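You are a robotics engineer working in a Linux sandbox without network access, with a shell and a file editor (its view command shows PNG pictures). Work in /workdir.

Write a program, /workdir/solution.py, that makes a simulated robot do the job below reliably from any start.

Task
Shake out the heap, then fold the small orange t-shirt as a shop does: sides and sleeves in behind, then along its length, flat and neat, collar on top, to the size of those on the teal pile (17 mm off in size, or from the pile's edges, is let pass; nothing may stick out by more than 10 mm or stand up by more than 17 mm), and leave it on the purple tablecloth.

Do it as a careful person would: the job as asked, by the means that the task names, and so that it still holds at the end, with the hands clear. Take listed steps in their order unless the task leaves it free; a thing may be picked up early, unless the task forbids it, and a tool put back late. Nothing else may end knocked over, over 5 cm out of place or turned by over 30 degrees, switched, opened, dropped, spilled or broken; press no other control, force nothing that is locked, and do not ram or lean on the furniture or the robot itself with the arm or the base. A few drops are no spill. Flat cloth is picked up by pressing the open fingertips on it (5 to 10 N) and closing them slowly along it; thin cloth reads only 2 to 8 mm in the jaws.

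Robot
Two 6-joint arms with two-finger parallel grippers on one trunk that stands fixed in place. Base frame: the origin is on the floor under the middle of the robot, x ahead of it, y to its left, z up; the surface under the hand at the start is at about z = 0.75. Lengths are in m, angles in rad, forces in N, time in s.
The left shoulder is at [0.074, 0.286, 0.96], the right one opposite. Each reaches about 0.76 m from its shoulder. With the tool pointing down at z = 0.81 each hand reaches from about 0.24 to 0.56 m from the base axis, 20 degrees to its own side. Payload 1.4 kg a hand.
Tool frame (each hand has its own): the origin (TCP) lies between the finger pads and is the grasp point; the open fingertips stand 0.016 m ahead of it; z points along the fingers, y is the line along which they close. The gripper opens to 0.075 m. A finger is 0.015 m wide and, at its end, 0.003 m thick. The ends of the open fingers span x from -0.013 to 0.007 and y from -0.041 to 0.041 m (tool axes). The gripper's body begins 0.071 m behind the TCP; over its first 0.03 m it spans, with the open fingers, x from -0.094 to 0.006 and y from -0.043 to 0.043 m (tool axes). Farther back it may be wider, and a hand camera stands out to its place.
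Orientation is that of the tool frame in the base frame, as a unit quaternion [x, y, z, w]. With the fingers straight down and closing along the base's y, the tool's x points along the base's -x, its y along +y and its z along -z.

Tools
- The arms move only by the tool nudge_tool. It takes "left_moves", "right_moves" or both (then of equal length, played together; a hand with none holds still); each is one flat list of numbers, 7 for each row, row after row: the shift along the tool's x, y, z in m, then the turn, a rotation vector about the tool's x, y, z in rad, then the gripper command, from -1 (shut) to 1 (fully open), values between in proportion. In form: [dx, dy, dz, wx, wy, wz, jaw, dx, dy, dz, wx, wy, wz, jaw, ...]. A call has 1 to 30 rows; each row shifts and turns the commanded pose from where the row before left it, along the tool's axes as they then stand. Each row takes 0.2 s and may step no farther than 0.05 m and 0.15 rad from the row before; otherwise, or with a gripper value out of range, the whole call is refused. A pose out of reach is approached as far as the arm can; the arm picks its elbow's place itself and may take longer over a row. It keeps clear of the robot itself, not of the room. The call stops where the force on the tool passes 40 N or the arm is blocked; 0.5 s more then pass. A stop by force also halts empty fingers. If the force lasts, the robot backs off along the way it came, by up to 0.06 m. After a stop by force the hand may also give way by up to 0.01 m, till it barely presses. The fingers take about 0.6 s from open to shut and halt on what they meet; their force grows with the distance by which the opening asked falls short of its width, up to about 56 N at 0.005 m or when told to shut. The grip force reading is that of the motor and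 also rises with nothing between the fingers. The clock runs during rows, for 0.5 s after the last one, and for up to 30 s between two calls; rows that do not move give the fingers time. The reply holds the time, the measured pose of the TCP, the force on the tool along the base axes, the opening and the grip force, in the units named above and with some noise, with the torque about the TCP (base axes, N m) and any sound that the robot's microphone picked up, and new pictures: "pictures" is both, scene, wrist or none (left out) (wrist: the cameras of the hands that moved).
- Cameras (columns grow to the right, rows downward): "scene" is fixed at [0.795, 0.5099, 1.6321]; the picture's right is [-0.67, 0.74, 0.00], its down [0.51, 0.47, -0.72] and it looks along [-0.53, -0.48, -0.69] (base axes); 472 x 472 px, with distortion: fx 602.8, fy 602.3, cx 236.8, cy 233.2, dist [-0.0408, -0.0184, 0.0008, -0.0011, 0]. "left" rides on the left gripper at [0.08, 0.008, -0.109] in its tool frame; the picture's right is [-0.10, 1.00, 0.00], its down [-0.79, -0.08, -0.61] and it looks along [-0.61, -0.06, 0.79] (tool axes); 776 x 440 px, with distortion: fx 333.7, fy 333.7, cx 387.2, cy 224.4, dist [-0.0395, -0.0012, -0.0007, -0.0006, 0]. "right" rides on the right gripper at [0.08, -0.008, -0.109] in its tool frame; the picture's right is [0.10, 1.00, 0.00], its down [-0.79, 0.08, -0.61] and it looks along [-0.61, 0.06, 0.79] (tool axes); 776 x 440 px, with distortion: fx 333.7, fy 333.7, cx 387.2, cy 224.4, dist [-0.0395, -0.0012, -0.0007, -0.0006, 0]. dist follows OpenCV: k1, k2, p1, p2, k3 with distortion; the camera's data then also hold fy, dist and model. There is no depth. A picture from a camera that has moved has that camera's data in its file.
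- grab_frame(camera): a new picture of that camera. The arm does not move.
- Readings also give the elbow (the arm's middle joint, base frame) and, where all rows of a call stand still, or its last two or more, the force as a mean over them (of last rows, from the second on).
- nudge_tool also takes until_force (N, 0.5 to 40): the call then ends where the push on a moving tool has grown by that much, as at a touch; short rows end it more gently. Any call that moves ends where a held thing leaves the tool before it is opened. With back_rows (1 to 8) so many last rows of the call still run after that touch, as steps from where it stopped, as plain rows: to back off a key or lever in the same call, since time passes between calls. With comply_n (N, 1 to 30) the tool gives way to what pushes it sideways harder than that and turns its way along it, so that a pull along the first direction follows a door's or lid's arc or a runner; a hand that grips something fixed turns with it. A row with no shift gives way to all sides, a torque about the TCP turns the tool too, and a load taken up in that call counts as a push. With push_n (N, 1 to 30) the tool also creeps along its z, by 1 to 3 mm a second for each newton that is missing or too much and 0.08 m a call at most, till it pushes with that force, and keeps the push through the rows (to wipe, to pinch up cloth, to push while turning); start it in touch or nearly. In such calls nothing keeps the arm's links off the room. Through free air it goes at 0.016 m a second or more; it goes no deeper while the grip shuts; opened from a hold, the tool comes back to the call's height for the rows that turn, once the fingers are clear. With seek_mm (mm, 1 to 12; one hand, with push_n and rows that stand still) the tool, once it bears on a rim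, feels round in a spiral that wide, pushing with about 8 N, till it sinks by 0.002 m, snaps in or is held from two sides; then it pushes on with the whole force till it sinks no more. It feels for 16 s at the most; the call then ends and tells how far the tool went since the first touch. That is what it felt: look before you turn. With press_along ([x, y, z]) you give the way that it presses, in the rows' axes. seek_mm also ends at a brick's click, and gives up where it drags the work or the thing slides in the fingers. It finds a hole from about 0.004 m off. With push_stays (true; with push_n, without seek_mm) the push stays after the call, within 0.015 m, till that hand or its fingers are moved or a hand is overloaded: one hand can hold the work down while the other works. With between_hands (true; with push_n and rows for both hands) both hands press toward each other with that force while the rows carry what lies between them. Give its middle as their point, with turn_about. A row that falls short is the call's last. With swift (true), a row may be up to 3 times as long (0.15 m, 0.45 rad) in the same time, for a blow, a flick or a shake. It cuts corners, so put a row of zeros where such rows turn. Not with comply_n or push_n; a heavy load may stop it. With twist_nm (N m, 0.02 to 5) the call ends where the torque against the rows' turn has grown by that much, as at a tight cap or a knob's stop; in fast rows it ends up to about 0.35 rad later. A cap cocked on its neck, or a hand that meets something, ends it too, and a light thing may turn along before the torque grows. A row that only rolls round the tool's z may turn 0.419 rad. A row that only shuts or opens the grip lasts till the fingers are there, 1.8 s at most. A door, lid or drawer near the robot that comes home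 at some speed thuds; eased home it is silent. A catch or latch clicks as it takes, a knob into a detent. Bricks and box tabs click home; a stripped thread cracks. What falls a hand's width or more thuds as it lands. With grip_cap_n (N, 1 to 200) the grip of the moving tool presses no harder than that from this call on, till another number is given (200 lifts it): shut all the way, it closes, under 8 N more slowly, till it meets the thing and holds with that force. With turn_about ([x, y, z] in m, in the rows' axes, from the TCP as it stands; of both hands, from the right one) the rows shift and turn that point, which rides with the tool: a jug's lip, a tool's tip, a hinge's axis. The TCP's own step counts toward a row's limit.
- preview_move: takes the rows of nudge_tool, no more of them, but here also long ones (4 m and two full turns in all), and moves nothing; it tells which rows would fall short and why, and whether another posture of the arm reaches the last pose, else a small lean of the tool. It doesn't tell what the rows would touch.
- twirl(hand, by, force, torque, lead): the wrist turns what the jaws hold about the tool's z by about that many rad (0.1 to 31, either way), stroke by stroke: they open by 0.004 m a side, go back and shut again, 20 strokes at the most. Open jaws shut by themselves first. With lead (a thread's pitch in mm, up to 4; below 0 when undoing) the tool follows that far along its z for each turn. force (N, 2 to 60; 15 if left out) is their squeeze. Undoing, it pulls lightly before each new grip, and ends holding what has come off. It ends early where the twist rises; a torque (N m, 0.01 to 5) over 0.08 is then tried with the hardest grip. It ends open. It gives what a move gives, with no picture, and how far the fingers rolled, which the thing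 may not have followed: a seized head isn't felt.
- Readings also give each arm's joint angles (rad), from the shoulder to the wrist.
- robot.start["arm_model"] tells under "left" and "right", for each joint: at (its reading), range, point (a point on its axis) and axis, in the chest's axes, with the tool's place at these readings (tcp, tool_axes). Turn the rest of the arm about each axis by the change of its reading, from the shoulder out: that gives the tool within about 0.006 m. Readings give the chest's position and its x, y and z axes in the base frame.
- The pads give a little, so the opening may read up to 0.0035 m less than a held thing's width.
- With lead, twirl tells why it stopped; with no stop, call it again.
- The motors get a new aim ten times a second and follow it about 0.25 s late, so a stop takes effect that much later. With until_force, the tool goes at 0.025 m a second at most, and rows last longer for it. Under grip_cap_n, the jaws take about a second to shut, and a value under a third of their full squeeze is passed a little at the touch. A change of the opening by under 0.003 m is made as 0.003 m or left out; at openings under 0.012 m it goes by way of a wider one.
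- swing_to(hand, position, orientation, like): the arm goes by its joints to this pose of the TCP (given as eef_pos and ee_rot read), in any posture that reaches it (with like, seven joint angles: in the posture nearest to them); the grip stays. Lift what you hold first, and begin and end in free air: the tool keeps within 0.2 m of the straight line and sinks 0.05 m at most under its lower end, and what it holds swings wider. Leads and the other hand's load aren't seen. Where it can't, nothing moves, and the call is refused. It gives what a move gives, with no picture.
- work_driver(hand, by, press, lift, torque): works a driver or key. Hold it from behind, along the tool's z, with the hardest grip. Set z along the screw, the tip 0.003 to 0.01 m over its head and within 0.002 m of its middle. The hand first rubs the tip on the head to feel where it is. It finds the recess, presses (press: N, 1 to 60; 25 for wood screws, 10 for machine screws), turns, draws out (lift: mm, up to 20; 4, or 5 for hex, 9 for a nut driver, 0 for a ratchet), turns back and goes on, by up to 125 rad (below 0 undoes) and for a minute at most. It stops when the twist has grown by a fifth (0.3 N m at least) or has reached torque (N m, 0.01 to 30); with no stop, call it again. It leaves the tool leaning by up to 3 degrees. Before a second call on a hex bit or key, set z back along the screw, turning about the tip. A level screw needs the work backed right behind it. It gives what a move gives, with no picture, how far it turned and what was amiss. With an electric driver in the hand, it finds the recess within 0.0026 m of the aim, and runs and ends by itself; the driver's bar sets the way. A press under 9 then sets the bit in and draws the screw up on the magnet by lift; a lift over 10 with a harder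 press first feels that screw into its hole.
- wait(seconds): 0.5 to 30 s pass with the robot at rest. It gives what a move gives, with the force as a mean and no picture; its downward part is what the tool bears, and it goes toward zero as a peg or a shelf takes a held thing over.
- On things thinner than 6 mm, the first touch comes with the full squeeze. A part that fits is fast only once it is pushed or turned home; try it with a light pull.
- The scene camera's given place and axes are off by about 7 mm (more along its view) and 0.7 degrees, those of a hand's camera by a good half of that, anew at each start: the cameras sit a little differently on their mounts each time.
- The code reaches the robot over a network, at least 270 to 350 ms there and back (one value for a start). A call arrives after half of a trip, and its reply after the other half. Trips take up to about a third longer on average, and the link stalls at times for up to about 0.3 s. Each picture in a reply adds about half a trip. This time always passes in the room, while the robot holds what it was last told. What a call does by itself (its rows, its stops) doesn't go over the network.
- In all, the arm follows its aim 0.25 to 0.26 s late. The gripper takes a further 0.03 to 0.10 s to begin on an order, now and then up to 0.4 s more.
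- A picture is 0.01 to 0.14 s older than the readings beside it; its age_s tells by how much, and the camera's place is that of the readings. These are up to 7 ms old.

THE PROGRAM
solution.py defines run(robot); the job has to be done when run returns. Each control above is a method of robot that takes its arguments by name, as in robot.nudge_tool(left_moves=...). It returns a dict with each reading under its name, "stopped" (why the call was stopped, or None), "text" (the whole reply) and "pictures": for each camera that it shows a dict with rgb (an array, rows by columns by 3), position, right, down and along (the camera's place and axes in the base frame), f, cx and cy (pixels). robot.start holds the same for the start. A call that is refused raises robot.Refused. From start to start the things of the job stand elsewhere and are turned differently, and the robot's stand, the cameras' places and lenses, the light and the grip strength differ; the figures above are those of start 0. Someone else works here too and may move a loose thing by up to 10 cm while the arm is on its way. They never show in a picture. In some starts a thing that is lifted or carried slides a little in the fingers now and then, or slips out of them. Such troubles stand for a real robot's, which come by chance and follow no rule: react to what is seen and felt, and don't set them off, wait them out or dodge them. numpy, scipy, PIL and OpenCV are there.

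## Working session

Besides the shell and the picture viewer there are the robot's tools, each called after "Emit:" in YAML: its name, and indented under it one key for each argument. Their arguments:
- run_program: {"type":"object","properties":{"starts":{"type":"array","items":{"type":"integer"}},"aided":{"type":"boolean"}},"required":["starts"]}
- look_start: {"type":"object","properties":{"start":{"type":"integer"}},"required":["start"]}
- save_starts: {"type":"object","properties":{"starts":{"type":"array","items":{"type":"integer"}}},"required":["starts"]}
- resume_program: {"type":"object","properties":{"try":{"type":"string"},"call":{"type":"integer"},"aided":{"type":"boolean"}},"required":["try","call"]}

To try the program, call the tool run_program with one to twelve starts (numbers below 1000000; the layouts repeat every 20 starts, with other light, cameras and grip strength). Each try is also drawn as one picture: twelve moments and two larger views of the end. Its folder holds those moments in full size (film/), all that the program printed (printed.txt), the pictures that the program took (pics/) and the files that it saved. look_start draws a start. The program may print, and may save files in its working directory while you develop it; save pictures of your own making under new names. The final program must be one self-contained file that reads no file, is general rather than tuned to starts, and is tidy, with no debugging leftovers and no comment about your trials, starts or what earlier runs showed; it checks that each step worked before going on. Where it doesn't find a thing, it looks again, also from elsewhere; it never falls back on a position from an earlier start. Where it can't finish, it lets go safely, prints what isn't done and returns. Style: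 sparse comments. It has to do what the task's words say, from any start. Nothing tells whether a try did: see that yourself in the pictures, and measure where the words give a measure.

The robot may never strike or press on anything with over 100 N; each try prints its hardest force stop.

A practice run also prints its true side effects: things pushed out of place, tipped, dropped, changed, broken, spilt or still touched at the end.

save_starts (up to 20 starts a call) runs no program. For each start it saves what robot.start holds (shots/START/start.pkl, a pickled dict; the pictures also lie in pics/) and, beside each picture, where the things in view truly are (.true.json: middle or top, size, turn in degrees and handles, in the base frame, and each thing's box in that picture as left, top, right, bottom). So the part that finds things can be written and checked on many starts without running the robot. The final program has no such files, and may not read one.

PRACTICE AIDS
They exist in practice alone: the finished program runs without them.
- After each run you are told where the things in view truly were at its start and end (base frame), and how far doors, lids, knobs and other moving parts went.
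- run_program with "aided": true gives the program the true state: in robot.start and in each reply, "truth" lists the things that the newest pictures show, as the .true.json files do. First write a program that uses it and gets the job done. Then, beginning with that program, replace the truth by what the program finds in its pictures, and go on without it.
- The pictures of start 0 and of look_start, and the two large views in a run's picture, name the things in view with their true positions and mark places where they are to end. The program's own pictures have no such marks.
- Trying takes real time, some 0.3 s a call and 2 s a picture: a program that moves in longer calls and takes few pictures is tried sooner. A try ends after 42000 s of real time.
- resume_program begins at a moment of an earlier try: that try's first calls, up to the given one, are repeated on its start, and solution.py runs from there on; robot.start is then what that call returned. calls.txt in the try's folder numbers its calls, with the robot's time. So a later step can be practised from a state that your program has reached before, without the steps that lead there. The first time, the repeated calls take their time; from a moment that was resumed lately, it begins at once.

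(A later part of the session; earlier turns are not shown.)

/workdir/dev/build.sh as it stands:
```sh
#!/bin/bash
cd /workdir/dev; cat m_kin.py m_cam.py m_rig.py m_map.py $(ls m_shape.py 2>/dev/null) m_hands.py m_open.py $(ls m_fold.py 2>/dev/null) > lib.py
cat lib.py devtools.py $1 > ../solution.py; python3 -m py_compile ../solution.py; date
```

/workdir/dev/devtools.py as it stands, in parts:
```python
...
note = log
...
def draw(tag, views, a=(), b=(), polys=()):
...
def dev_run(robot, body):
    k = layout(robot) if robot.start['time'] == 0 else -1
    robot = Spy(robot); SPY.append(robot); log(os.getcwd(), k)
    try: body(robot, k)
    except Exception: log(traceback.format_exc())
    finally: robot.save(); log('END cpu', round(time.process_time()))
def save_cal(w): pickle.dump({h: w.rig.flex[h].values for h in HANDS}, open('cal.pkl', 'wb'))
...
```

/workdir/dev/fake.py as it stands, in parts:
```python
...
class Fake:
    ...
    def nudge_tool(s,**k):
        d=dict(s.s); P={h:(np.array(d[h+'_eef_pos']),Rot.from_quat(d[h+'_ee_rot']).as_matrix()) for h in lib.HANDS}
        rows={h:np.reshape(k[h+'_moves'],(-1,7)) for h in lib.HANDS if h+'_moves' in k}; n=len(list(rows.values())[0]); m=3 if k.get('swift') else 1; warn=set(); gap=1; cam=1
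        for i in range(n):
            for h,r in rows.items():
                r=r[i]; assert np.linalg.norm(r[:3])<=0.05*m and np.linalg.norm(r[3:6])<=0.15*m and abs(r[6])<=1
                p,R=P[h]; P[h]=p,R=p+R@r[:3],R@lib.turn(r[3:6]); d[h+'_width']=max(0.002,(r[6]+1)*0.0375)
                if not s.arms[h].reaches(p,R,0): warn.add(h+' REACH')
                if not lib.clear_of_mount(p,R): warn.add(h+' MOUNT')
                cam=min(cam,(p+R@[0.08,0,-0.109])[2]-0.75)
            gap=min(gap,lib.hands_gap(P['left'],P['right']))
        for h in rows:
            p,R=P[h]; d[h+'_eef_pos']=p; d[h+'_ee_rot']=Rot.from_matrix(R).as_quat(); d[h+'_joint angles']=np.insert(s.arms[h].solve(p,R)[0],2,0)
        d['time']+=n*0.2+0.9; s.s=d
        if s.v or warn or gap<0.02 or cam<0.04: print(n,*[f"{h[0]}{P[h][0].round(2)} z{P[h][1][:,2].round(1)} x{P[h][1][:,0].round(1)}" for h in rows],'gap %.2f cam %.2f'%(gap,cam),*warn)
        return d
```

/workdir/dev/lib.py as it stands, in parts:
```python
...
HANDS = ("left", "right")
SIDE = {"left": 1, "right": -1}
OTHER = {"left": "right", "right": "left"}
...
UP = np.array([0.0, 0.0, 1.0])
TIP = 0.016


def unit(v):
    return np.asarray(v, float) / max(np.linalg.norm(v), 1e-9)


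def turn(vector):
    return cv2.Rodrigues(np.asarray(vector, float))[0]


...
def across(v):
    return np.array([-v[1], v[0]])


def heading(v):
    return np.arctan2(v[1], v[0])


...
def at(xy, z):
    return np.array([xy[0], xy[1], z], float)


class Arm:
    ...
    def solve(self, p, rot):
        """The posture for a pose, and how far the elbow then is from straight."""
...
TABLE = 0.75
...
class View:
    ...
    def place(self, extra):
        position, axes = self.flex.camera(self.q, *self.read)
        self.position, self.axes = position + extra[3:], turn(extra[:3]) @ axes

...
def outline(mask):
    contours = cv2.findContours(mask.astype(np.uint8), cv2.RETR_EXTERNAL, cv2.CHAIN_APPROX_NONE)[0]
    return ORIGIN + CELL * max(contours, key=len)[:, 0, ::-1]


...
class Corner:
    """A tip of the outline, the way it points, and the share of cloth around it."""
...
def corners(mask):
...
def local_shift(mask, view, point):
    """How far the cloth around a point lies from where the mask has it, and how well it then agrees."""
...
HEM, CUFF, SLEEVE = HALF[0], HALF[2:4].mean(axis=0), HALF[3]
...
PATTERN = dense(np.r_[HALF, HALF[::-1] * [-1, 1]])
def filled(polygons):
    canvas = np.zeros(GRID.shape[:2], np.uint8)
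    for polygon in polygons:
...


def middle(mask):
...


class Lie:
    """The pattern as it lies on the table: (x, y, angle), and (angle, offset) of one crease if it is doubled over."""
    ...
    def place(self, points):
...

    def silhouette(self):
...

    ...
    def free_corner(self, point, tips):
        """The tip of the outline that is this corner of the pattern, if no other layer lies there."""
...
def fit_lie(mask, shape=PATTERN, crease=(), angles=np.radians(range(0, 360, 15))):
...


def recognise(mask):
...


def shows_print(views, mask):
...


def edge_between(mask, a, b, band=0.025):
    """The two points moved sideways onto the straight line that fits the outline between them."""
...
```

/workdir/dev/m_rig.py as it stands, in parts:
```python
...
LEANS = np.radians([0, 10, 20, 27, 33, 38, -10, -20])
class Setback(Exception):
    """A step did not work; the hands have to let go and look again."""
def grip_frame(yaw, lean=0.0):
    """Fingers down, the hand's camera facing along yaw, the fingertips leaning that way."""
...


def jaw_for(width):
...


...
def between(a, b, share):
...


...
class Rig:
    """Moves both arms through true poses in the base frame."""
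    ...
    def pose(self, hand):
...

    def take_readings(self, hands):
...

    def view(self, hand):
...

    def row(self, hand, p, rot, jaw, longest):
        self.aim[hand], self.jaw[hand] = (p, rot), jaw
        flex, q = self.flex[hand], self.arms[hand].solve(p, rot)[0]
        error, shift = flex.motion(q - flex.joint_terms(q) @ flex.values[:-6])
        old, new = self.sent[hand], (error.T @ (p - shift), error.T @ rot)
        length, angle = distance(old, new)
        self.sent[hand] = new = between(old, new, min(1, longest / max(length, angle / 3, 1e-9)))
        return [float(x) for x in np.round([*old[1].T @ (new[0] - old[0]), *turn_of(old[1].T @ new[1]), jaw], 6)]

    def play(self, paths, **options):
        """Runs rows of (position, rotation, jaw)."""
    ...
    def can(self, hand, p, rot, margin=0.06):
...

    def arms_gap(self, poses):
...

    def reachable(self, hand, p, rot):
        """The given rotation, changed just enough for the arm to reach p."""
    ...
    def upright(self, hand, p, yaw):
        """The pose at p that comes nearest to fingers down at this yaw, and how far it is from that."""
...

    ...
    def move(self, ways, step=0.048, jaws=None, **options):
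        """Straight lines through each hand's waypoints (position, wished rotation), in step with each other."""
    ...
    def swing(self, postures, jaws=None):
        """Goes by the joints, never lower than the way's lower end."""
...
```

View /workdir/pics/a.png

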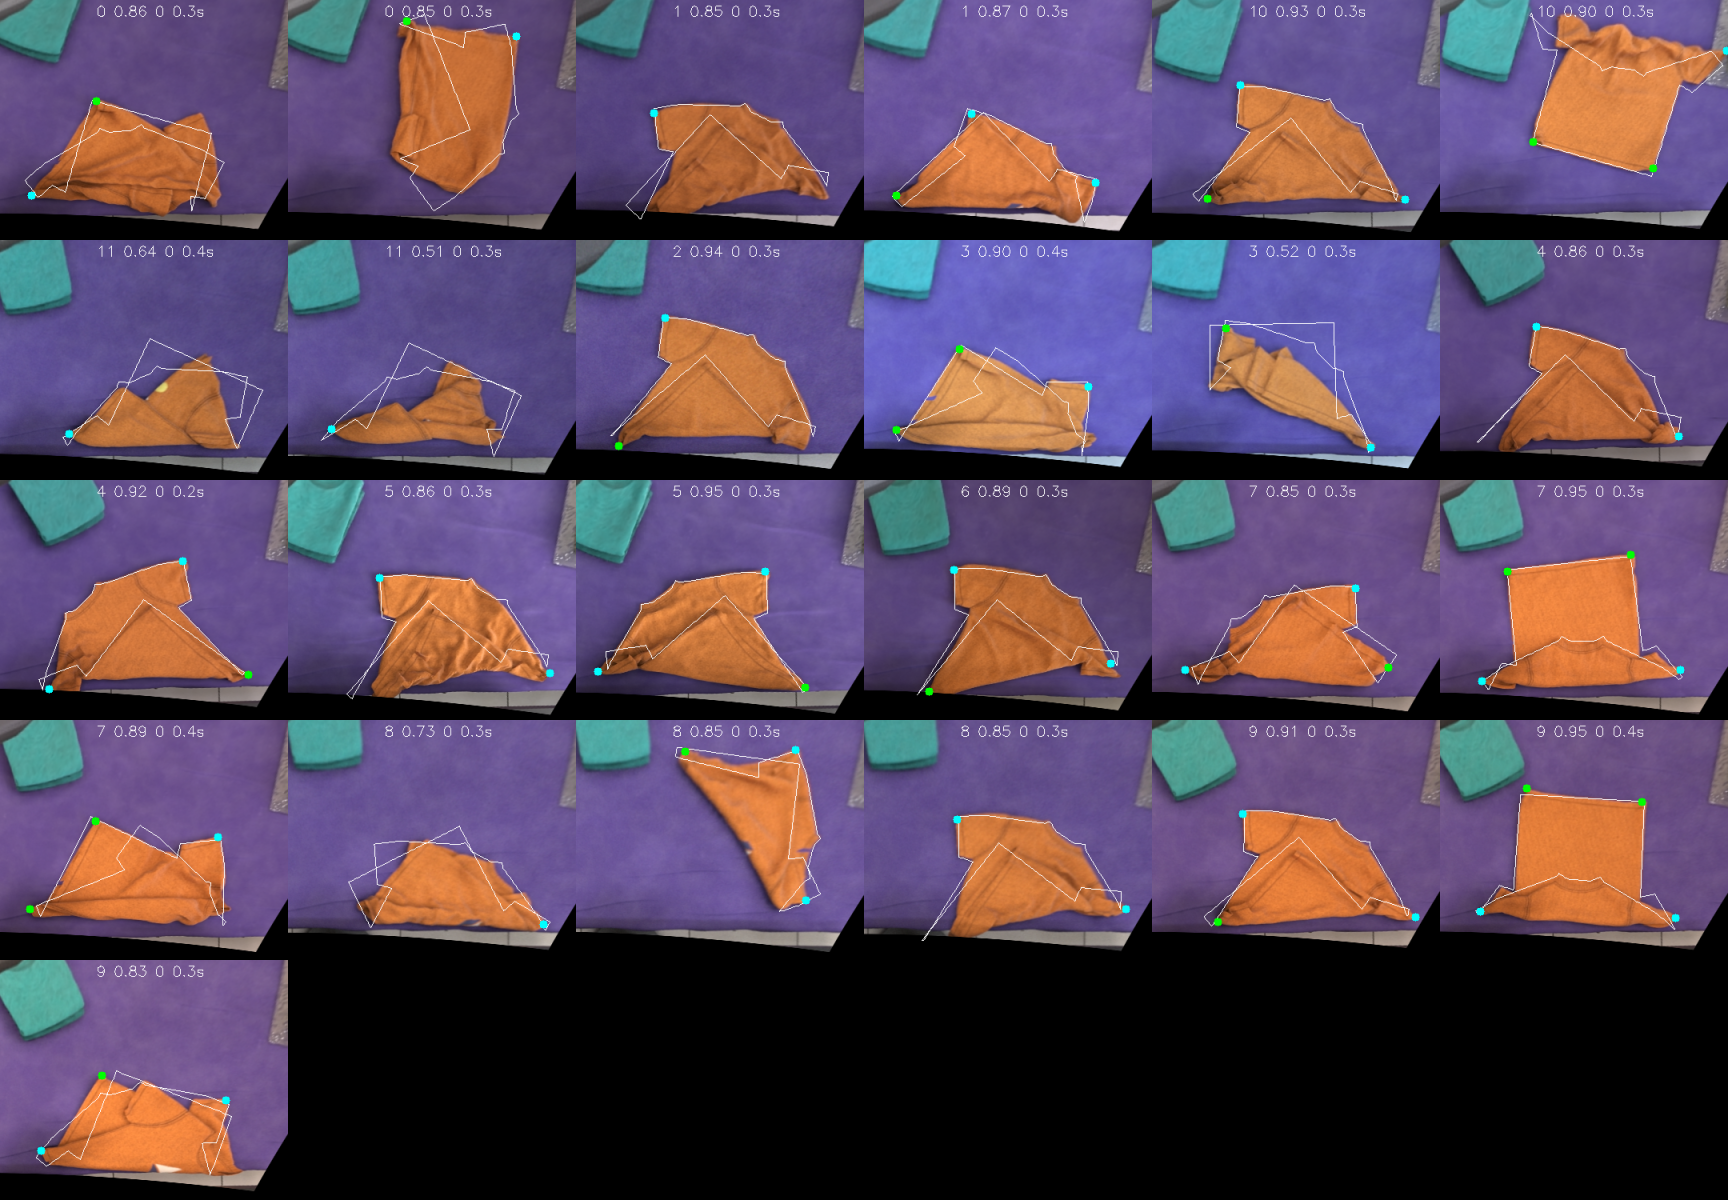

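```bash
cd /workdir/dev; cat > m_hands.py <<'E'


OVERVIEW = {"left": np.array([-0.24, 0.17, 0.91, 1.36, 0.55, 1.92]), "right": np.array([-0.77, -0.18, 1.91, 1.35, 0.6, 1.91])}
TOUCH = TABLE + TIP
OPENING = 0.044


class Hands:
    """Looking, pinching, stretching and letting go."""

    def __init__(self, robot):
        self.rig = Rig(robot)
        self.holding = set()
        self.taken = {}

    def calibrate(self):
        rig = self.rig
        views = self.look()
        stations = [((0.42, 0.22, 1.2), -0.9, 0.5), ((0.56, 0.1, 1.0), -0.2, 0.3), ((0.46, 0.2, 0.98), -1.3, -0.1),
                    ((0.3, 0.16, 0.98), -0.6, -0.1), ((0.36, 0.1, 0.97), 0.2, -0.2), ((0.42, 0.12, 0.97), 0.7, -0.1)]
        for (x, y, z), yaw, lean in stations:
            self.go({h: (np.array([x, SIDE[h] * (y + 0.06) - 0.06, z]), grip_frame(SIDE[h] * yaw, lean)) for h in HANDS})
            views += [rig.view(h) for h in HANDS]
        agreeing = calibrate(views, rig.flex)
        note("calibrated", agreeing, rig.flex["left"].values[:6], rig.flex["right"].values[:6])  # DEV
        for hand, arm in rig.arms.items():
            arm.limits = arm.limits + rig.flex[hand].values[:6, None]
        rig.take_readings(HANDS)
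        return views

    def go(self, poses, jaws=None):
        rig = self.rig
        rig.swing({h: rig.arms[h].solve(p, rig.reachable(h, p, rot))[0] for h, (p, rot) in poses.items()}, jaws)

    def look(self, hands=HANDS):
        self.rig.swing({h: OVERVIEW[h] for h in hands}, dict.fromkeys(hands, -1.0))
        return [self.rig.view(h) for h in hands]

    def grips(self, hand, corner):
        """Ways to take a corner, as (cost, position, rotation), the best first."""
        p, found = at(corner.grip, TOUCH), []
        for skew in np.radians(np.arange(-170, 181, 10)):
            behind = abs(skew) > np.pi / 2
            for lean in LEANS:
                rot = grip_frame(heading(corner.outward) + skew, lean)
                if all(self.rig.can(hand, p + z * UP, rot, 0.08) for z in (0, 0.08)):
                    found.append((np.sin(skew) ** 2 + 0.5 * behind + (lean - 0.3 * behind) ** 2, p, rot))
        return sorted(found, key=lambda grip: grip[0])

    def plan_grips(self, targets):
        options = [self.grips(h, c)[:30] for h, c in targets.items()]
        held = {h: self.rig.aim[h] for h in self.holding}
        for choice in sorted(itertools.product(*options), key=lambda grips: sum(g[0] for g in grips)):
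            poses = {h: g[1:] for h, g in zip(targets, choice)}
            if len({**held, **poses}) == 1 or self.rig.arms_gap({**held, **poses}) > 0.025:
                return sum(g[0] for g in choice), poses
        return np.inf, None

    def take(self, mask, targets, hover=0.08, opening=OPENING):
        poses = self.plan_grips(targets)[1]
        if poses is None:
            raise Setback("the corner is out of reach")
        self.go({h: (p + hover * UP, rot) for h, (p, rot) in poses.items()}, dict.fromkeys(poses, jaw_for(opening)))
        for hand, (p, rot) in poses.items():
            shift, agreement = local_shift(mask, self.rig.view(hand), targets[hand].tip)
            note("  hover", hand, p[:2], shift, round(agreement, 2), "yaw", round(np.degrees(heading(-rot[:, 0]))), "out", round(np.degrees(heading(targets[hand].outward))), "lean", round(np.degrees(np.arcsin(-rot[2, 0]))))  # DEV
            if agreement < 0.65:
                raise Setback("the shirt is no longer where it was seen")
            poses[hand] = p + at(shift, 0), rot
        self.taken.update(poses)
        self.pinch(poses, opening)

    def touch(self, poses, force):
        rig = self.rig
        rig.move({h: [(p + 0.03 * UP, rot), (p + 0.002 * UP, rot)] for h, (p, rot) in poses.items()}, 0.025)
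        rig.play({h: [(*rig.aim[h], rig.jaw[h])] * 4 for h in poses}, push_n=force)

    def pinch(self, poses, opening):
        rig = self.rig
        self.touch(poses, 6)
        self.holding |= set(poses)
        rig.play({h: [(*rig.aim[h], jaw_for(w)) for w in np.linspace(opening, 0, 6)[1:]] for h in poses}, push_n=6)

    def lift(self, shifts):
        self.rig.move({h: [(self.taken[h][0] + shift, self.taken[h][1])] for h, shift in shifts.items()}, 0.02)
        self.rig.take_readings(shifts)
        self.check_hold()

    def check_hold(self):
        for hand in self.holding:
            if self.rig.width(hand) < 0.0007:
                raise Setback(f"the {hand} hand has lost the cloth")

    def carry(self, ways, step=0.048):
        self.rig.move(ways, step)
        self.check_hold()

    def shake(self, depth):
        rig = self.rig
        rig.play({h: [(rig.aim[h][0] - d * UP, rig.aim[h][1], -1.0) for d in [depth, 0] * 3] for h in self.holding}, swift=True)
        self.check_hold()

    def span(self):
        return np.linalg.norm(self.rig.pose("left")[0] - self.rig.pose("right")[0])

    def stretch(self):
        """Draws the hands apart until the cloth holds them back; returns the length of cloth between them."""
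        rig = self.rig
        line = unit(rig.aim["left"][0] - rig.aim["right"][0])
        slack = np.linalg.norm(rig.aim["left"][0] - rig.aim["right"][0]) - self.span()
        while self.span() < 0.53:
            self.carry({h: [(rig.aim[h][0] + SIDE[h] * 0.018 * line, rig.aim[h][1])] for h in HANDS})
            lag = np.linalg.norm(rig.aim["left"][0] - rig.aim["right"][0]) - self.span() - min(slack, 0.004)
            note("  stretch", round(self.span(), 3), round(lag, 3))  # DEV
            if lag > 0.012:
                break
        return self.span() - 0.035

    def let_go(self, hands=HANDS, away=None, opening=OPENING):
        rig = self.rig
        hands = [h for h in hands if h in self.holding]
        self.holding -= set(hands)
        if hands:
            away = away or dict.fromkeys(hands, (0, 0))
            rig.play({h: [(*rig.aim[h], jaw_for(opening))] for h in hands})
            rig.move({h: [(rig.aim[h][0] + at(away[h], z), rig.aim[h][1]) for z in (0.02, 0.09)] for h in hands}, 0.03)
E
cat > m_open.py <<'E'


SLEEVE_ENDS = np.array([[0.25, 0.02], [0.31, -0.44]])
SIDE_ENDS = np.array([[0.24, -0.01], [0.225, -0.33]])


class Opener(Hands):
    """Gets the shirt from a heap to lying open on its face."""

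    def facing_out(self, hand, xy, z):
        return at(xy, z), grip_frame(heading(np.subtract(xy[:2], self.rig.arms[hand].base)))

    def pick_up(self, mask, targets, hover=0.08):
        self.take(mask, targets, hover)
        self.lift(dict.fromkeys(targets, 0.04 * UP))

    def shake_out(self, mask):
        """Shakes the shirt from one corner, takes the end that hung lowest as well, and spreads it between the two."""
        rated = [(c.fullness - np.linalg.norm(c.tip - middle(mask)) + 0.15 * self.plan_grips({h: c})[0], h, c)
                 for c in corners(mask)[:8] for h in HANDS]
        rated = [(r[0] - 0.25 * (r[1] == OPT.get("first")), *r[1:]) for r in rated]  # DEV
        _, hand, corner = min(rated, key=lambda r: r[0])
        other = OTHER[hand]
        self.rig.swing({other: np.r_[0.85 * SIDE[other], OVERVIEW[other][1:]]})
        self.pick_up(mask, {hand: corner}, hover=0.12)
        top, end = {"left": ((0.44, -0.14), (0.29, 0.2)), "right": ((0.43, 0.07), (0.29, -0.3))}[hand]
        self.carry({hand: [self.facing_out(hand, (self.rig.aim[hand][0][:2] + top) / 2, 1.08), self.facing_out(hand, top, 1.3)]})
        self.shake(0.08)
        self.carry({hand: [self.facing_out(hand, top, 1.26), (at(end, 0.88), grip_frame(SIDE[hand] * 0.9))]}, 0.04)
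        views = self.look([other])
        mask, along = footprint(views), unit(np.subtract(top, end))
        tail = max(corners(mask), key=lambda c: (c.tip - end) @ along - 0.25 * c.fullness)
        draw("tail", views, corners(mask), [tail])  # DEV
        self.pick_up(mask, {other: tail})
        self.spread()

    def spread(self):
        centre, line = SLEEVE_ENDS.mean(axis=0), unit(SLEEVE_ENDS[0] - SLEEVE_ENDS[1])
        rots = {h: grip_frame(SIDE[h] * 0.9) for h in HANDS}
        self.carry({h: [(at(centre + [0.1, 0] + SIDE[h] * min(self.span(), 0.43) / 2 * line, 1.0), rots[h])] for h in HANDS})
        span = self.stretch()
        note("span", round(span, 3))  # DEV
        self.lay({h: centre + SIDE[h] * span / 2 * line for h in HANDS}, rots, 0.33)

    def lay_from_side(self, mask, targets, ends=SIDE_ENDS):
        self.pick_up(mask, targets)
        turned = heading(ends[0] - ends[1]) - heading(targets["left"].tip - targets["right"].tip)
        self.lay(dict(zip(HANDS, ends)), {h: turn(turned * UP) @ self.taken[h][1] for h in HANDS}, 0.48)

    def lay(self, ends, rots, depth):
        """Shakes the hanging shirt, swings it forward and draws it back over the table."""
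        rig = self.rig
        rots = {h: rig.upright(h, at(ends[h], TOUCH), heading(-rots[h][:, 0]))[0] for h in HANDS}
        forward, top = unit(across(ends["right"] - ends["left"])), depth + 0.04
        far = max(d for d in np.arange(0.2, depth + 0.09, 0.01)
                  if all(np.linalg.norm(at(ends[h] + d * forward, TOUCH + top) - rig.arms[h].points[1]) < 0.72 for h in HANDS))
        raised = {h: rig.reachable(h, at(ends[h] + far * forward, TOUCH + top), rots[h]) for h in HANDS}

        def through(*stations):
            return {h: [(at(ends[h] + ahead * forward, TOUCH + height), rot[h]) for ahead, height, rot in stations] for h in HANDS}

        self.carry(through((0.16, 0.25, rots), (far - 0.17, top + 0.04, raised)))
        self.shake(0.07)
        self.carry(through((far, top, raised), (0.07, 0.04, rots), (0, 0.008, rots)))
        self.let_go()

    def choose_corners(self, lie, mask):
        """Best is a hem corner with its sleeve; failing that, a pair that leads there."""
        tips = corners(mask)
        hem, sleeve = ({s: lie.free_corner(point * [s, 1], tips) for s in (1, -1)} for point in (HEM, SLEEVE))
        for kind, pairs in (("side", [(hem[s], sleeve[s]) for s in (1, -1)]),
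                            ("wide", [(sleeve[s], sleeve[-s]) for s in (1, -1)] + [(hem[s], sleeve[-s]) for s in (1, -1)])):
            rated = [(self.plan_grips(dict(zip(HANDS, pair)))[0], pair) for pair in pairs if all(pair)]
            cost, pair = min(rated, key=lambda r: r[0], default=(np.inf, None))
            if cost < np.inf:
                return kind, dict(zip(HANDS, pair))
        return None, None

    def open_out(self):
        for _ in range(OPT.get("rounds", 12)):
            try:
                self.let_go()
                views = self.look()
                mask = footprint(views)
                lie = recognise(mask)
                note("look", round(lie.match, 3), "creased", lie.creased, "print", shows_print(views, mask), lie.values)  # DEV
                draw("look", views, corners(mask), polys=[lie.place(PATTERN)])  # DEV
                if not lie.creased and lie.match > 0.88:
                    if not shows_print(views, mask):
                        return lie, mask
                    self.turn_over(lie, mask)
                    continue
                kind, targets = self.choose_corners(lie, mask) if lie.match > 0.84 else (None, None)
                if kind == "side":
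                    self.lay_from_side(mask, targets)
                elif kind == "wide":
                    self.pick_up(mask, targets)
                    self.spread()
                else:
                    self.shake_out(mask)
            except Setback as setback:
                note("SETBACK", setback)  # DEV
        raise Setback("the shirt would not lie open")

    def side_corners(self, lie, mask, side, sleeve=SLEEVE):
        tips = corners(mask)
        targets = {"left": lie.free_corner(HEM * [side, 1], tips), "right": lie.free_corner(SLEEVE * [side, 1], tips)}
        if not all(targets.values()):
            raise Setback("a corner of the shirt is hidden")
        return targets

    def turn_over(self, lie, mask):
        targets = self.side_corners(lie, mask, np.sign(lie.axes[0, 0]))
        sleeve = targets["right"]
        for bite in np.arange(0.017, 0.09, 0.01):
            targets["right"] = Corner(sleeve.tip, sleeve.outward, bite=bite)
            if self.grips("right", targets["right"]):
                break
        self.lay_from_side(mask, targets)
E
cat > m_fold.py <<'E'


class Folder(Opener):
    """Folds the shirt that lies on its face, its hem to the left."""

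    width, length = 0.189, 0.229

    def find_again(self, lie, folded):
        views = self.look()
        mask = footprint(views)
        limits = [s * (self.width / 2 if s in folded else 1) for s in (-1, 1)]
        lie = fit_lie(mask, np.c_[np.clip(PATTERN[:, 0], *limits), PATTERN[:, 1]], angles=lie.values[2] + np.linspace(-0.6, 0.6, 9))
        note("again", folded, round(lie.match, 3), lie.values)  # DEV
        draw(f"fold{len(folded)}", views, polys=[lie.place(lie.shape)])  # DEV
        return lie, mask

    def side_line(self, lie, offset):
        return lie.place([[offset, HEM[1]], [offset, -0.03]])

    def fold_over(self, line, height, rest, spare, yaws=None, opening=0.036):
        """Carries what the hands have taken to its mirror image in the line."""
        normal = unit(across(line[1] - line[0]))
        ways, first, away = {}, {}, {}
        for hand in HANDS:
            p, rot = self.taken[hand]
            shift = 2 * ((line[0] - p[:2]) @ normal) * normal
            way, travel = at(unit(shift), 0), np.linalg.norm(shift) - spare
            end, rise = p + travel * way + rest * UP, min(height, 0.4 * travel)
            last = self.rig.upright(hand, end, yaws[hand] if yaws else heading(-rot[:, 0]))[0]
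            first[hand], away[hand] = 0.015 * way + 0.025 * UP, 0.012 * way
            ways[hand] = [(p + d * way + rise * UP, between((p, rot), (p, last), d / travel)[1])
                          for d in (rise, travel - 0.7 * rise)] + [(end, last)]
        self.lift(first)
        self.carry(ways, 0.02)
        self.let_go(away=away, opening=opening)

    def slide(self, mask, lie, goal, spots):
        """Moves the shirt over the table under the fingertips."""
        rig = self.rig
        targets = {h: Corner(lie.place(spot), OPT["slide_out"], bite=0) for h, spot in zip(HANDS, spots)}
        poses = self.plan_grips(targets)[1]
        if poses is None:
            raise Setback("the shirt is out of reach")
        self.go({h: (p + 0.06 * UP, rot) for h, (p, rot) in poses.items()}, dict.fromkeys(poses, jaw_for(OPT["slide_open"])))
        self.touch({h: (p + 0.004 * UP, rot) for h, (p, rot) in poses.items()}, OPT["slide_n"])
        turned = turn((goal.values[2] - lie.values[2]) * UP)
        rig.move({h: [(at(goal.place(spot), rig.aim[h][0][2]), turned @ rig.aim[h][1])] for h, spot in zip(HANDS, spots)},
                 0.012, push_n=OPT["slide_n"])
        rig.move({h: [(rig.aim[h][0] + 0.07 * UP, rig.aim[h][1])] for h in HANDS}, 0.03)
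        rig.take_readings(HANDS)

    def fold_sides(self, lie, mask):
        near, half = -np.sign(lie.axes[0, 0]), self.width / 2
        self.take(mask, self.side_corners(lie, mask, near), opening=OPT["open"])
        note("line", self.side_line(lie, near * half).ravel())  # DEV
        self.fold_over(self.side_line(lie, near * half), 0.08, 0.012, 0.008)
        lie, mask = self.find_again(lie, [near])
        note("edge", edge_between(mask, *self.side_line(lie, near * half)).ravel())  # DEV
        self.slide(mask, lie, Lie(PATTERN, [0.375, -0.275, np.pi]), [[near * (half - OPT["slide_in"]), v] for v in (-0.37, -0.07)])
        lie, mask = self.find_again(lie, [near])
        line = edge_between(mask, *self.side_line(lie, near * half)) - near * self.width * lie.axes[0]
        note("line", line.ravel())  # DEV
        self.take(mask, self.side_corners(lie, mask, -near), opening=OPT["open"])
        self.fold_over(line, 0.08, 0.014, 0.008)
        return self.find_again(lie, [near, -near])

    def fold_length(self, lie, mask):
        edges = sorted((edge_between(mask, *self.side_line(lie, s * self.width / 2)) for s in (1, -1)), key=lambda e: e[0, 0])
        along = unit(sum(e[1] - e[0] for e in edges))
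        border = outline(mask)
        top = np.max(border @ along)
        note("edges", np.ravel(edges), "widths", np.linalg.norm(edges[0] - edges[1], axis=1), "len", np.ptp(border @ along))  # DEV
        targets = {}
        for hand, edge, other in zip(HANDS, edges, edges[::-1]):
            inward = unit(other[1] - edge[1])
            lane = border[np.abs((border - edge[1]) @ inward - OPT["top_in"]) < 0.003]
            targets[hand] = Corner(lane[np.argmax(lane @ along)], along, bite=OPT["top_bite"])
        targets["right"].outward = turn(OPT["top_yaw"] * UP)[:2, 0]
        self.take(mask, targets, opening=OPT["top_open"])
        line = np.array([e[1] + (top - self.length - e[1] @ along) * along for e in edges])
        note("line", line.ravel())  # DEV
        self.fold_over(line, OPT["top_h"], 0.018, 0.02)
E
python3 - <<'E'
s=open('/workdir/dev/m_rig.py').read()
s=s.replace('''        self.aim[hand], self.jaw[hand] = (p, rot), jaw
        flex''','''        still = p is self.aim[hand][0] and rot is self.aim[hand][1]
        self.aim[hand], self.jaw[hand] = (p, rot), jaw
        if still:
            return [0.0] * 6 + [jaw]
        flex''')
open('/workdir/dev/m_rig.py','w').write(s)
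s=open('/workdir/dev/m_kin.py').read()
s=s.replace("TIP = 0.016\n","TIP = 0.016\nOPT = {}  # DEV\n")
open('/workdir/dev/m_kin.py','w').write(s)
E
cat > e5.py <<'E'
def options(k):
    OPT.update(first='right' if k%3 else 'left', rounds=6, open=[0.044,0.034][k%2], slide_out=np.array([[1.,0],[0,-1.]][k//2%2]), slide_open=0.06, slide_n=[4,2][k//4%2], slide_in=[0.06,0.03][k//2%2],
      top_in=0.022, top_bite=[0.016,0.024][k//3%2], top_yaw=[1.4,0.4][k//2%2], top_open=[0.034,0.044][k%2], top_h=[0.06,0.1][k//6%2])
def closeups(w,tag):
    views=w.look(); m=middle(footprint(views))
    for x,y,z,yaw in ((0.0,0.1,0.99,-1.0),(-0.08,0.12,0.9,-0.9)):
        w.go({h:(at(m+[x,SIDE[h]*(y+0.04)],z),grip_frame(SIDE[h]*yaw if h=='left' else 1.0,-0.2)) for h in HANDS}); views+=[w.rig.view(h) for h in HANDS]
    draw(tag,views); note(tag,SPY[0].shirt)
def body(robot,k):
    options(k); note(OPT)
    w=Folder(robot); v=w.calibrate(); save_cal(w)
    lie,mask=w.open_out()
    lie,mask=w.fold_sides(lie,mask)
    w.fold_length(lie,mask)
    closeups(w,'end')
def run(robot): dev_run(robot,body)
E
cat > t1.py <<'E'
from fake import *
from lib import *
import time,sys
np.set_printoptions(suppress=True,precision=3)
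src=open('e5.py').read(); draw=lambda *a,**k:None; note=lib.note=print
class S: shirt=None
SPY=[S]; exec(src); options(int(sys.argv[1]))
lib.calibrate=lambda *a:0; lib.local_shift=lambda *a:(np.zeros(2),1)
tri=lambda *p:filled([np.array(p)])
flat=[0.49,-0.37,np.pi+0.25]; clip=lambda a,b:np.c_[np.clip(PATTERN[:,0],a,b),PATTERN[:,1]]
M=[tri([0.33,0.24],[0.3,0.08],[0.44,0.1]),tri([0.3,0.1],[0.4,0.0],[0.44,-0.21]) if OPT['first']=='left' else tri([0.3,-0.2],[0.4,-0.2],[0.44,0.12]),Lie(PATTERN,[0.175,-0.225,np.pi/2+0.13,np.pi/2,-0.105]).silhouette(),Lie(PATTERN,flat).silhouette(),Lie(PATTERN,flat).silhouette(),
 Lie(clip(-1,0.095),flat).silhouette(),Lie(clip(-1,0.095),[0.375,-0.275,np.pi]).silhouette(),Lie(clip(-0.095,0.095),[0.375,-0.275,np.pi]).silhouette(),tri([0.28,-0.05],[0.47,-0.05],[0.47,0.18],[0.28,0.18])]
footprint=lib.footprint=lambda *a:M.pop(0)
lib.shows_print=lambda *a:len(M)==5
w=Folder(Fake(verbose=len(sys.argv)>2)); w.stretch=lambda:0.47; w.calibrate()
lie,mask=w.open_out(); lie,mask=w.fold_sides(lie,mask); w.fold_length(lie,mask); closeups(w,'')
print(time.process_time(),w.rig.state['time'])
E
sed -i "s/if not lib.clear_of_mount(p,R)/if lib.body_gap(p,R)<0.01/; s/gap=min(gap,lib.hands_gap(P\['left'\],P\['right'\]))/gap=min(gap,lib.Rig.arms_gap(s,P))/" fake.py
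./build.sh e5.py; python3 t1.py 1 v | tail -n +8 | cut -c1-190
```

```text
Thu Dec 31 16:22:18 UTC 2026
calibrated 0 [0. 0. 0. 0. 0. 0.] [0. 0. 0. 0. 0. 0.]
16 l[0.43 0.22 1.3 ] z[ 0.5 -0.7 -0.4] x[-0.1 -0.5  0.8] r[ 0.35 -0.36  1.11] z[ 0.6  0.6 -0.6] x[0.6 0.2 0.8] gap 0.23 cam 0.35
look 0.191 creased True print False [ 0.292 -0.118  3.692  1.101 -0.197]
10 l[ 0.16 -0.07  1.3 ] z[-0.4 -0.8 -0.4] x[-0.5 -0.1  0.8] gap 0.19 cam 0.66
30 r[0.38 0.15 0.91] z[-0.1  0.6 -0.8] x[-0.2 -0.8 -0.6] gap 0.08 cam 0.20
4 r[0.33 0.22 0.89] z[-0.1  0.6 -0.8] x[ 0.2 -0.7 -0.6] gap 0.08 cam 0.17
  hover right [0.334 0.223] [0. 0.] 1 yaw 104 out 104 lean 38
5 r[0.33 0.22 0.77] z[-0.1  0.6 -0.8] x[ 0.2 -0.8 -0.6] gap 0.10 cam 0.05
4 r[0.33 0.22 0.77] z[-0.1  0.6 -0.8] x[ 0.2 -0.8 -0.6] gap 0.14 cam 0.05
5 r[0.33 0.22 0.77] z[-0.1  0.6 -0.8] x[ 0.2 -0.8 -0.6] gap 0.14 cam 0.05
2 r[0.33 0.22 0.81] z[-0.1  0.6 -0.8] x[ 0.2 -0.8 -0.6] gap 0.12 cam 0.07
12 r[0.43 0.07 1.3 ] z[ 0.7  0.7 -0.2] x[-0.1 -0.1 -1. ] gap -0.05 cam 0.13
6 r[0.43 0.07 1.3 ] z[ 0.7  0.7 -0.2] x[-0.1 -0.1 -1. ] gap -0.01 cam 0.41
16 r[ 0.29 -0.3   0.88] z[ 0.  0. -1.] x[-0.6  0.8  0. ] gap -0.01 cam 0.24
10 l[0.43 0.22 1.3 ] z[ 0.5 -0.7 -0.4] x[-0.1 -0.5  0.8] gap 0.21 cam 0.66
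11 l[0.44 0.1  0.85] z[ 0. -0. -1.] x[-0.3 -1.   0. ] gap 0.26 cam 0.21
  hover left [0.435 0.104] [0. 0.] 1 yaw 74 out 74 lean 0
4 l[0.44 0.1  0.77] z[ 0.  0. -1.] x[-0.3 -1.  -0. ] gap 0.27 cam 0.13
4 l[0.44 0.1  0.77] z[ 0.  0. -1.] x[-0.3 -1.  -0. ] gap 0.28 cam 0.13
5 l[0.44 0.1  0.77] z[ 0.  0. -1.] x[-0.3 -1.  -0. ] gap 0.28 cam 0.13
2 l[0.44 0.1  0.81] z[ 0. -0. -1.] x[-0.3 -1.   0. ] gap 0.27 cam 0.15
5 l[0.35 0.   1.  ] z[ 0. -0. -1.] x[-0.6 -0.8  0. ] r[ 0.41 -0.42  1.  ] z[ 0.1 -0.  -1. ] x[-0.6  0.8 -0.1] gap 0.23 cam 0.20
span 0.47
11 l[0.5  0.06 1.18] z[ 0.8 -0.3 -0.4] x[-0.4 -0.9 -0.1] r[ 0.56 -0.41  1.18] z[ 1.  -0.1 -0.2] x[-0.1  0.7 -0.7] gap 0.27 cam 0.36
6 l[0.5  0.06 1.18] z[ 0.8 -0.3 -0.4] x[-0.4 -0.9 -0.1] r[ 0.56 -0.41  1.18] z[ 1.  -0.1 -0.2] x[-0.1  0.7 -0.7] gap 0.32 cam 0.33
16 l[0.25 0.02 0.77] z[ 0.  0. -1.] x[-0.5 -0.9 -0. ] r[ 0.31 -0.44  0.77] z[-0.  0. -1.] x[-0.6  0.8  0. ] gap 0.28 cam 0.13
1 l[0.25 0.02 0.77] z[ 0.  0. -1.] x[-0.5 -0.9 -0. ] r[ 0.31 -0.44  0.77] z[-0.  0. -1.] x[-0.6  0.8  0. ] gap 0.28 cam 0.13
4 l[0.25 0.02 0.86] z[ 0.  0. -1.] x[-0.5 -0.9 -0. ] r[ 0.31 -0.44  0.86] z[-0.  0. -1.] x[-0.6  0.8  0. ] gap 0.28 cam 0.16
15 l[0.43 0.22 1.3 ] z[ 0.5 -0.7 -0.4] x[-0.1 -0.5  0.8] r[ 0.35 -0.36  1.11] z[ 0.6  0.6 -0.6] x[0.6 0.2 0.8] gap 0.27 cam 0.24
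look 1.0 creased True print False [ 0.175 -0.225  1.701  1.571 -0.105]
30 l[ 0.57 -0.01  0.88] z[ 0.6 -0.1 -0.8] x[-0.8 -0.2 -0.5] r[ 0.28 -0.02  0.87] z[-0.2  0.5 -0.9] x[-0.  -0.9 -0.5] gap 0.04 cam 0.17
4 l[ 0.56 -0.03  0.85] z[ 0.6  0.  -0.8] x[-0.8 -0.  -0.6] r[0.26 0.02 0.85] z[-0.2  0.4 -0.9] x[ 0.4 -0.8 -0.5] gap 0.00 cam 0.13
  hover left [ 0.561 -0.029] [0. 0.] 1 yaw 2 out 52 lean 38
  hover right [0.256 0.023] [0. 0.] 1 yaw 118 out 128 lean 27
4 l[ 0.56 -0.03  0.77] z[ 0.6  0.  -0.8] x[-0.8 -0.  -0.6] r[0.26 0.02 0.77] z[-0.2  0.4 -0.9] x[ 0.4 -0.8 -0.5] gap 0.01 cam 0.05
4 l[ 0.56 -0.03  0.77] z[ 0.6  0.  -0.8] x[-0.8 -0.  -0.6] r[0.26 0.02 0.77] z[-0.2  0.4 -0.9] x[ 0.4 -0.8 -0.5] gap 0.03 cam 0.05
5 l[ 0.56 -0.03  0.77] z[ 0.6  0.  -0.8] x[-0.8 -0.  -0.6] r[0.26 0.02 0.77] z[-0.2  0.4 -0.9] x[ 0.4 -0.8 -0.5] gap 0.03 cam 0.05
2 l[ 0.56 -0.03  0.81] z[ 0.6  0.  -0.8] x[-0.8 -0.  -0.6] r[0.26 0.02 0.81] z[-0.2  0.4 -0.9] x[ 0.4 -0.8 -0.5] gap 0.02 cam 0.07
30 l[ 0.44 -0.02  1.22] z[ 0.7 -0.6 -0.3] x[-0.6 -0.8  0. ] r[ 0.42 -0.34  1.22] z[ 0.8  0.2 -0.5] x[-0.4  0.9 -0.3] gap -0.02 cam 0.11
4 l[ 0.46 -0.02  1.33] z[ 0.8 -0.6  0.2] x[-0.6 -0.8 -0.1] r[ 0.44 -0.34  1.33] z[ 1.   0.2 -0.1] x[-0.3  0.8 -0.5] gap 0.24 cam 0.52
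6 l[ 0.46 -0.02  1.33] z[ 0.8 -0.6  0.2] x[-0.6 -0.8 -0.1] r[ 0.44 -0.34  1.33] z[ 1.   0.2 -0.1] x[-0.3  0.8 -0.5] gap 0.24 cam 0.48
18 l[ 0.24 -0.01  0.77] z[-0.1 -0.1 -1. ] x[-0.5 -0.8  0.2] r[ 0.22 -0.33  0.77] z[-0.1  0.3 -0.9] x[-0.4  0.9  0.3] gap 0.18 cam 0.15
1 l[ 0.24 -0.01  0.77] z[-0.1 -0.1 -1. ] x[-0.5 -0.8  0.2] r[ 0.22 -0.33  0.77] z[-0.1  0.3 -0.9] x[-0.4  0.9  0.3] gap 0.18 cam 0.15
4 l[ 0.24 -0.01  0.86] z[-0.1 -0.1 -1. ] x[-0.5 -0.8  0.2] r[ 0.22 -0.33  0.86] z[-0.1  0.3 -0.9] x[-0.4  0.9  0.3] gap 0.18 cam 0.17
13 l[0.43 0.22 1.3 ] z[ 0.5 -0.7 -0.4] x[-0.1 -0.5  0.8] r[ 0.35 -0.36  1.11] z[ 0.6  0.6 -0.6] x[0.6 0.2 0.8] gap 0.19 cam 0.26
look 0.999 creased False print True [ 0.49  -0.37   3.391]
22 l[0.53 0.06 0.85] z[-0.  -0.2 -1. ] x[-0.2 -1.   0.2] r[ 0.68 -0.21  0.85] z[ 0.6  0.  -0.8] x[-0.8 -0.1 -0.6] gap 0.15 cam 0.13
  hover left [0.528 0.061] [0. 0.] 1 yaw 81 out 61 lean -10
  hover right [ 0.679 -0.208] [0. 0.] 1 yaw 4 out 4 lean 38
4 l[0.53 0.06 0.77] z[-0.  -0.2 -1. ] x[-0.2 -1.   0.2] r[ 0.68 -0.21  0.77] z[ 0.6  0.  -0.8] x[-0.8 -0.1 -0.6] gap 0.15 cam 0.05
4 l[0.53 0.06 0.77] z[-0.  -0.2 -1. ] x[-0.2 -1.   0.2] r[ 0.68 -0.21  0.77] z[ 0.6  0.  -0.8] x[-0.8 -0.1 -0.6] gap 0.15 cam 0.05
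5 l[0.53 0.06 0.77] z[-0.  -0.2 -1. ] x[-0.2 -1.   0.2] r[ 0.68 -0.21  0.77] z[ 0.6  0.  -0.8] x[-0.8 -0.1 -0.6] gap 0.15 cam 0.05
2 l[0.53 0.06 0.81] z[-0.  -0.2 -1. ] x[-0.2 -1.   0.2] r[ 0.68 -0.21  0.81] z[ 0.6  0.  -0.8] x[-0.8 -0.1 -0.6] gap 0.15 cam 0.07
20 l[ 0.46 -0.02  1.33] z[ 0.8 -0.6  0.2] x[-0.6 -0.8 -0.1] r[ 0.44 -0.34  1.33] z[ 1.   0.1 -0.1] x[-0.2  0.5 -0.8] gap 0.16 cam 0.13
6 l[ 0.46 -0.02  1.33] z[ 0.8 -0.6  0.2] x[-0.6 -0.8 -0.1] r[ 0.44 -0.34  1.33] z[ 1.   0.1 -0.1] x[-0.2  0.5 -0.8] gap 0.25 cam 0.45
18 l[ 0.24 -0.01  0.77] z[-0.1 -0.1 -1. ] x[-0.5 -0.8  0.2] r[ 0.23 -0.33  0.77] z[-0.3  0.2 -0.9] x[-0.7  0.6  0.3] gap 0.19 cam 0.15
1 l[ 0.24 -0.01  0.77] z[-0.1 -0.1 -1. ] x[-0.5 -0.8  0.2] r[ 0.23 -0.33  0.77] z[-0.3  0.2 -0.9] x[-0.7  0.6  0.3] gap 0.19 cam 0.15
4 l[ 0.24 -0.01  0.86] z[-0.1 -0.1 -1. ] x[-0.5 -0.8  0.2] r[ 0.23 -0.33  0.86] z[-0.3  0.2 -0.9] x[-0.7  0.6  0.3] gap 0.19 cam 0.17
16 l[0.43 0.22 1.3 ] z[ 0.5 -0.7 -0.4] x[-0.1 -0.5  0.8] r[ 0.35 -0.36  1.11] z[ 0.6  0.6 -0.6] x[0.6 0.2 0.8] gap 0.19 cam 0.25
look 0.999 creased False print False [ 0.49  -0.37   3.391]
24 l[ 0.25 -0.01  0.85] z[-0.1  0.1 -1. ] x[-0.7  0.6  0.2] r[ 0.24 -0.32  0.85] z[-0.3 -0.1 -0.9] x[-0.9 -0.4  0.3] gap 0.09 cam 0.22
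  hover left [ 0.251 -0.011] [0. 0.] 1 yaw -41 out 149 lean -10
  hover right [ 0.237 -0.323] [0. 0.] 1 yaw 25 out -155 lean -20
4 l[ 0.25 -0.01  0.77] z[-0.1  0.1 -1. ] x[-0.7  0.6  0.2] r[ 0.24 -0.32  0.77] z[-0.3 -0.1 -0.9] x[-0.9 -0.4  0.3] gap 0.09 cam 0.14
4 l[ 0.25 -0.01  0.77] z[-0.1  0.1 -1. ] x[-0.7  0.6  0.2] r[ 0.24 -0.32  0.77] z[-0.3 -0.1 -0.9] x[-0.9 -0.4  0.3] gap 0.09 cam 0.14
5 l[ 0.25 -0.01  0.77] z[-0.1  0.1 -1. ] x[-0.7  0.6  0.2] r[ 0.24 -0.32  0.77] z[-0.3 -0.1 -0.9] x[-0.9 -0.4  0.3] gap 0.09 cam 0.14
line [ 0.295  0.014  0.391 -0.364]
2 l[ 0.27 -0.01  0.79] z[-0.1  0.1 -1. ] x[-0.7  0.6  0.2] r[ 0.25 -0.32  0.79] z[-0.3 -0.1 -0.9] x[-0.9 -0.4  0.3] gap 0.10 cam 0.16
16 l[0.34 0.01 0.78] z[-0.  0. -1.] x[-0.8  0.7  0. ] r[ 0.5  -0.26  0.78] z[-0. -0. -1.] x[-0.9 -0.4  0. ] gap 0.10 cam 0.14
1 l[0.34 0.01 0.78] z[-0.  0. -1.] x[-0.8  0.7  0. ] r[ 0.5  -0.26  0.78] z[-0. -0. -1.] x[-0.9 -0.4  0. ] gap 0.14 cam 0.14
4 l[0.35 0.01 0.87] z[-0.  0. -1.] x[-0.8  0.7  0. ] r[ 0.51 -0.25  0.87] z[-0. -0. -1.] x[-0.9 -0.4  0. ] gap 0.13 cam 0.16
24 l[0.43 0.22 1.3 ] z[ 0.5 -0.7 -0.4] x[-0.1 -0.5  0.8] r[ 0.35 -0.36  1.11] z[ 0.6  0.6 -0.6] x[0.6 0.2 0.8] gap 0.15 cam 0.24
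again [np.float64(1.0)] 0.998 [ 0.49  -0.37   3.391]
edge [ 0.294  0.013  0.391 -0.364]
21 l[ 0.36 -0.02  0.83] z[-0. -0. -1.] x[-1. -0.  0.] r[ 0.44 -0.31  0.83] z[-0. -0. -1.] x[-1. -0.  0.] gap 0.16 cam 0.19
3 l[ 0.36 -0.02  0.77] z[-0.  0. -1.] x[-1.  0.  0.] r[ 0.44 -0.31  0.77] z[-0.  0. -1.] x[-1.  0.  0.] gap 0.16 cam 0.13
4 l[ 0.36 -0.02  0.77] z[-0.  0. -1.] x[-1.  0.  0.] r[ 0.44 -0.31  0.77] z[-0.  0. -1.] x[-1.  0.  0.] gap 0.16 cam 0.13
13 l[0.34 0.1  0.77] z[-0.  0. -1.] x[-1.   0.2  0. ] r[ 0.34 -0.2   0.77] z[-0.  0. -1.] x[-1.   0.2  0. ] gap 0.16 cam 0.13
3 l[0.34 0.1  0.84] z[-0.  0. -1.] x[-1.   0.2  0. ] r[ 0.34 -0.21  0.84] z[-0.  0. -1.] x[-1.   0.2  0. ] gap 0.16 cam 0.16
19 l[0.43 0.22 1.3 ] z[ 0.5 -0.7 -0.4] x[-0.1 -0.5  0.8] r[ 0.35 -0.36  1.11] z[ 0.6  0.6 -0.6] x[0.6 0.2 0.8] gap 0.18 cam 0.21
again [np.float64(1.0)] 1.0 [ 0.375 -0.275  3.142]
line [ 0.469  0.145  0.469 -0.245]
20 l[0.52 0.13 0.85] z[ 0. -0. -1.] x[-0.7 -0.7  0. ] r[ 0.61 -0.17  0.85] z[ 0.4 -0.1 -0.9] x[-0.9  0.2 -0.5] gap 0.17 cam 0.16
  hover left [0.518 0.134] [0. 0.] 1 yaw 45 out 45 lean 0
  hover right [ 0.609 -0.167] [0. 0.] 1 yaw -11 out -11 lean 27
4 l[0.52 0.13 0.77] z[ 0. -0. -1.] x[-0.7 -0.7 -0. ] r[ 0.61 -0.17  0.77] z[ 0.4 -0.1 -0.9] x[-0.9  0.2 -0.5] gap 0.17 cam 0.08
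4 l[0.52 0.13 0.77] z[ 0. -0. -1.] x[-0.7 -0.7 -0. ] r[ 0.61 -0.17  0.77] z[ 0.4 -0.1 -0.9] x[-0.9  0.2 -0.5] gap 0.17 cam 0.08
5 l[0.52 0.13 0.77] z[ 0. -0. -1.] x[-0.7 -0.7 -0. ] r[ 0.61 -0.17  0.77] z[ 0.4 -0.1 -0.9] x[-0.9  0.2 -0.5] gap 0.17 cam 0.08
2 l[0.5  0.13 0.79] z[-0.  0. -1.] x[-0.7 -0.7 -0. ] r[ 0.59 -0.17  0.79] z[ 0.4 -0.1 -0.9] x[-0.9  0.2 -0.5] gap 0.17 cam 0.10
17 l[0.43 0.13 0.78] z[-0.  0. -1.] x[-0.7 -0.7 -0. ] r[ 0.34 -0.17  0.78] z[-0.  0. -1.] x[-1.   0.2  0. ] gap 0.15 cam 0.12
1 l[0.43 0.13 0.78] z[-0.  0. -1.] x[-0.7 -0.7 -0. ] r[ 0.34 -0.17  0.78] z[-0.  0. -1.] x[-1.   0.2  0. ] gap 0.16 cam 0.14
4 l[0.42 0.13 0.87] z[-0.  0. -1.] x[-0.7 -0.7 -0. ] r[ 0.32 -0.17  0.87] z[-0.  0. -1.] x[-1.   0.2  0. ] gap 0.16 cam 0.17
20 l[0.43 0.22 1.3 ] z[ 0.5 -0.7 -0.4] x[-0.1 -0.5  0.8] r[ 0.35 -0.36  1.11] z[ 0.6  0.6 -0.6] x[0.6 0.2 0.8] gap 0.18 cam 0.24
again [np.float64(1.0), np.float64(-1.0)] 1.0 [ 0.375 -0.275  3.141]
edges [ 0.28   0.145  0.28  -0.245  0.47   0.145  0.47  -0.245] widths [0.19 0.19] len 0.42800000000000005
30 l[ 0.31 -0.24  0.85] z[ 0.1 -0.5 -0.8] x[-0.2  0.8 -0.5] r[ 0.44 -0.25  0.85] z[-0.1 -0.1 -1. ] x[-0.4 -0.9  0.2] gap -0.03 cam 0.15
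1 l[ 0.3  -0.25  0.85] z[ 0.1 -0.5 -0.8] x[-0.1  0.8 -0.5] r[ 0.45 -0.25  0.85] z[-0.1 -0.2 -1. ] x[-0.3 -0.9  0.2] gap 0.01 cam 0.14
  hover left [ 0.302 -0.25 ] [0. 0.] 1 yaw -80 out -90 lean 33
  hover right [ 0.446 -0.25 ] [0. 0.] 1 yaw 70 out 80 lean -10
4 l[ 0.3  -0.25  0.77] z[ 0.1 -0.5 -0.8] x[-0.1  0.8 -0.5] r[ 0.45 -0.25  0.77] z[-0.1 -0.2 -1. ] x[-0.3 -0.9  0.2] gap 0.02 cam 0.07
4 l[ 0.3  -0.25  0.77] z[ 0.1 -0.5 -0.8] x[-0.1  0.8 -0.5] r[ 0.45 -0.25  0.77] z[-0.1 -0.2 -1. ] x[-0.3 -0.9  0.2] gap 0.03 cam 0.07
5 l[ 0.3  -0.25  0.77] z[ 0.1 -0.5 -0.8] x[-0.1  0.8 -0.5] r[ 0.45 -0.25  0.77] z[-0.1 -0.2 -1. ] x[-0.3 -0.9  0.2] gap 0.03 cam 0.07
line [ 0.28  -0.053  0.47  -0.053]
2 l[ 0.3  -0.24  0.79] z[ 0.1 -0.5 -0.8] x[-0.1  0.8 -0.5] r[ 0.45 -0.23  0.79] z[-0.1 -0.2 -1. ] x[-0.3 -0.9  0.2] gap 0.03 cam 0.08
20 l[0.3  0.12 0.78] z[ 0. -0. -1.] x[-0.2  1.  -0. ] r[0.45 0.12 0.78] z[ 0.2  0.4 -0.9] x[-0.3 -0.8 -0.5] gap -0.01 cam 0.09
1 l[0.3  0.12 0.78] z[ 0. -0. -1.] x[-0.2  1.  -0. ] r[0.45 0.12 0.78] z[ 0.2  0.4 -0.9] x[-0.3 -0.8 -0.5] gap -0.01 cam 0.09
4 l[0.3  0.14 0.87] z[ 0. -0. -1.] x[-0.2  1.  -0. ] r[0.45 0.14 0.87] z[ 0.2  0.5 -0.9] x[-0.3 -0.8 -0.5] gap -0.01 cam 0.12
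29 l[0.43 0.22 1.3 ] z[ 0.5 -0.7 -0.4] x[-0.1 -0.5  0.8] r[ 0.35 -0.36  1.11] z[ 0.6  0.6 -0.6] x[0.6 0.2 0.8] gap -0.01 cam 0.19
29 l[0.38 0.21 0.99] z[ 0.   0.1 -1. ] x[-0.5  0.8  0.1] r[ 0.37 -0.08  0.99] z[ 0.1 -0.  -1. ] x[-0.5 -0.8 -0.1] gap 0.06 cam 0.34
3 l[0.3  0.23 0.9 ] z[-0.1  0.2 -1. ] x[-0.6  0.8  0.2] r[ 0.29 -0.1   0.9 ] z[-0.1 -0.2 -1. ] x[-0.5 -0.8  0.2] gap 0.05 cam 0.27
 None
8.211357928 255.89999999999986
```

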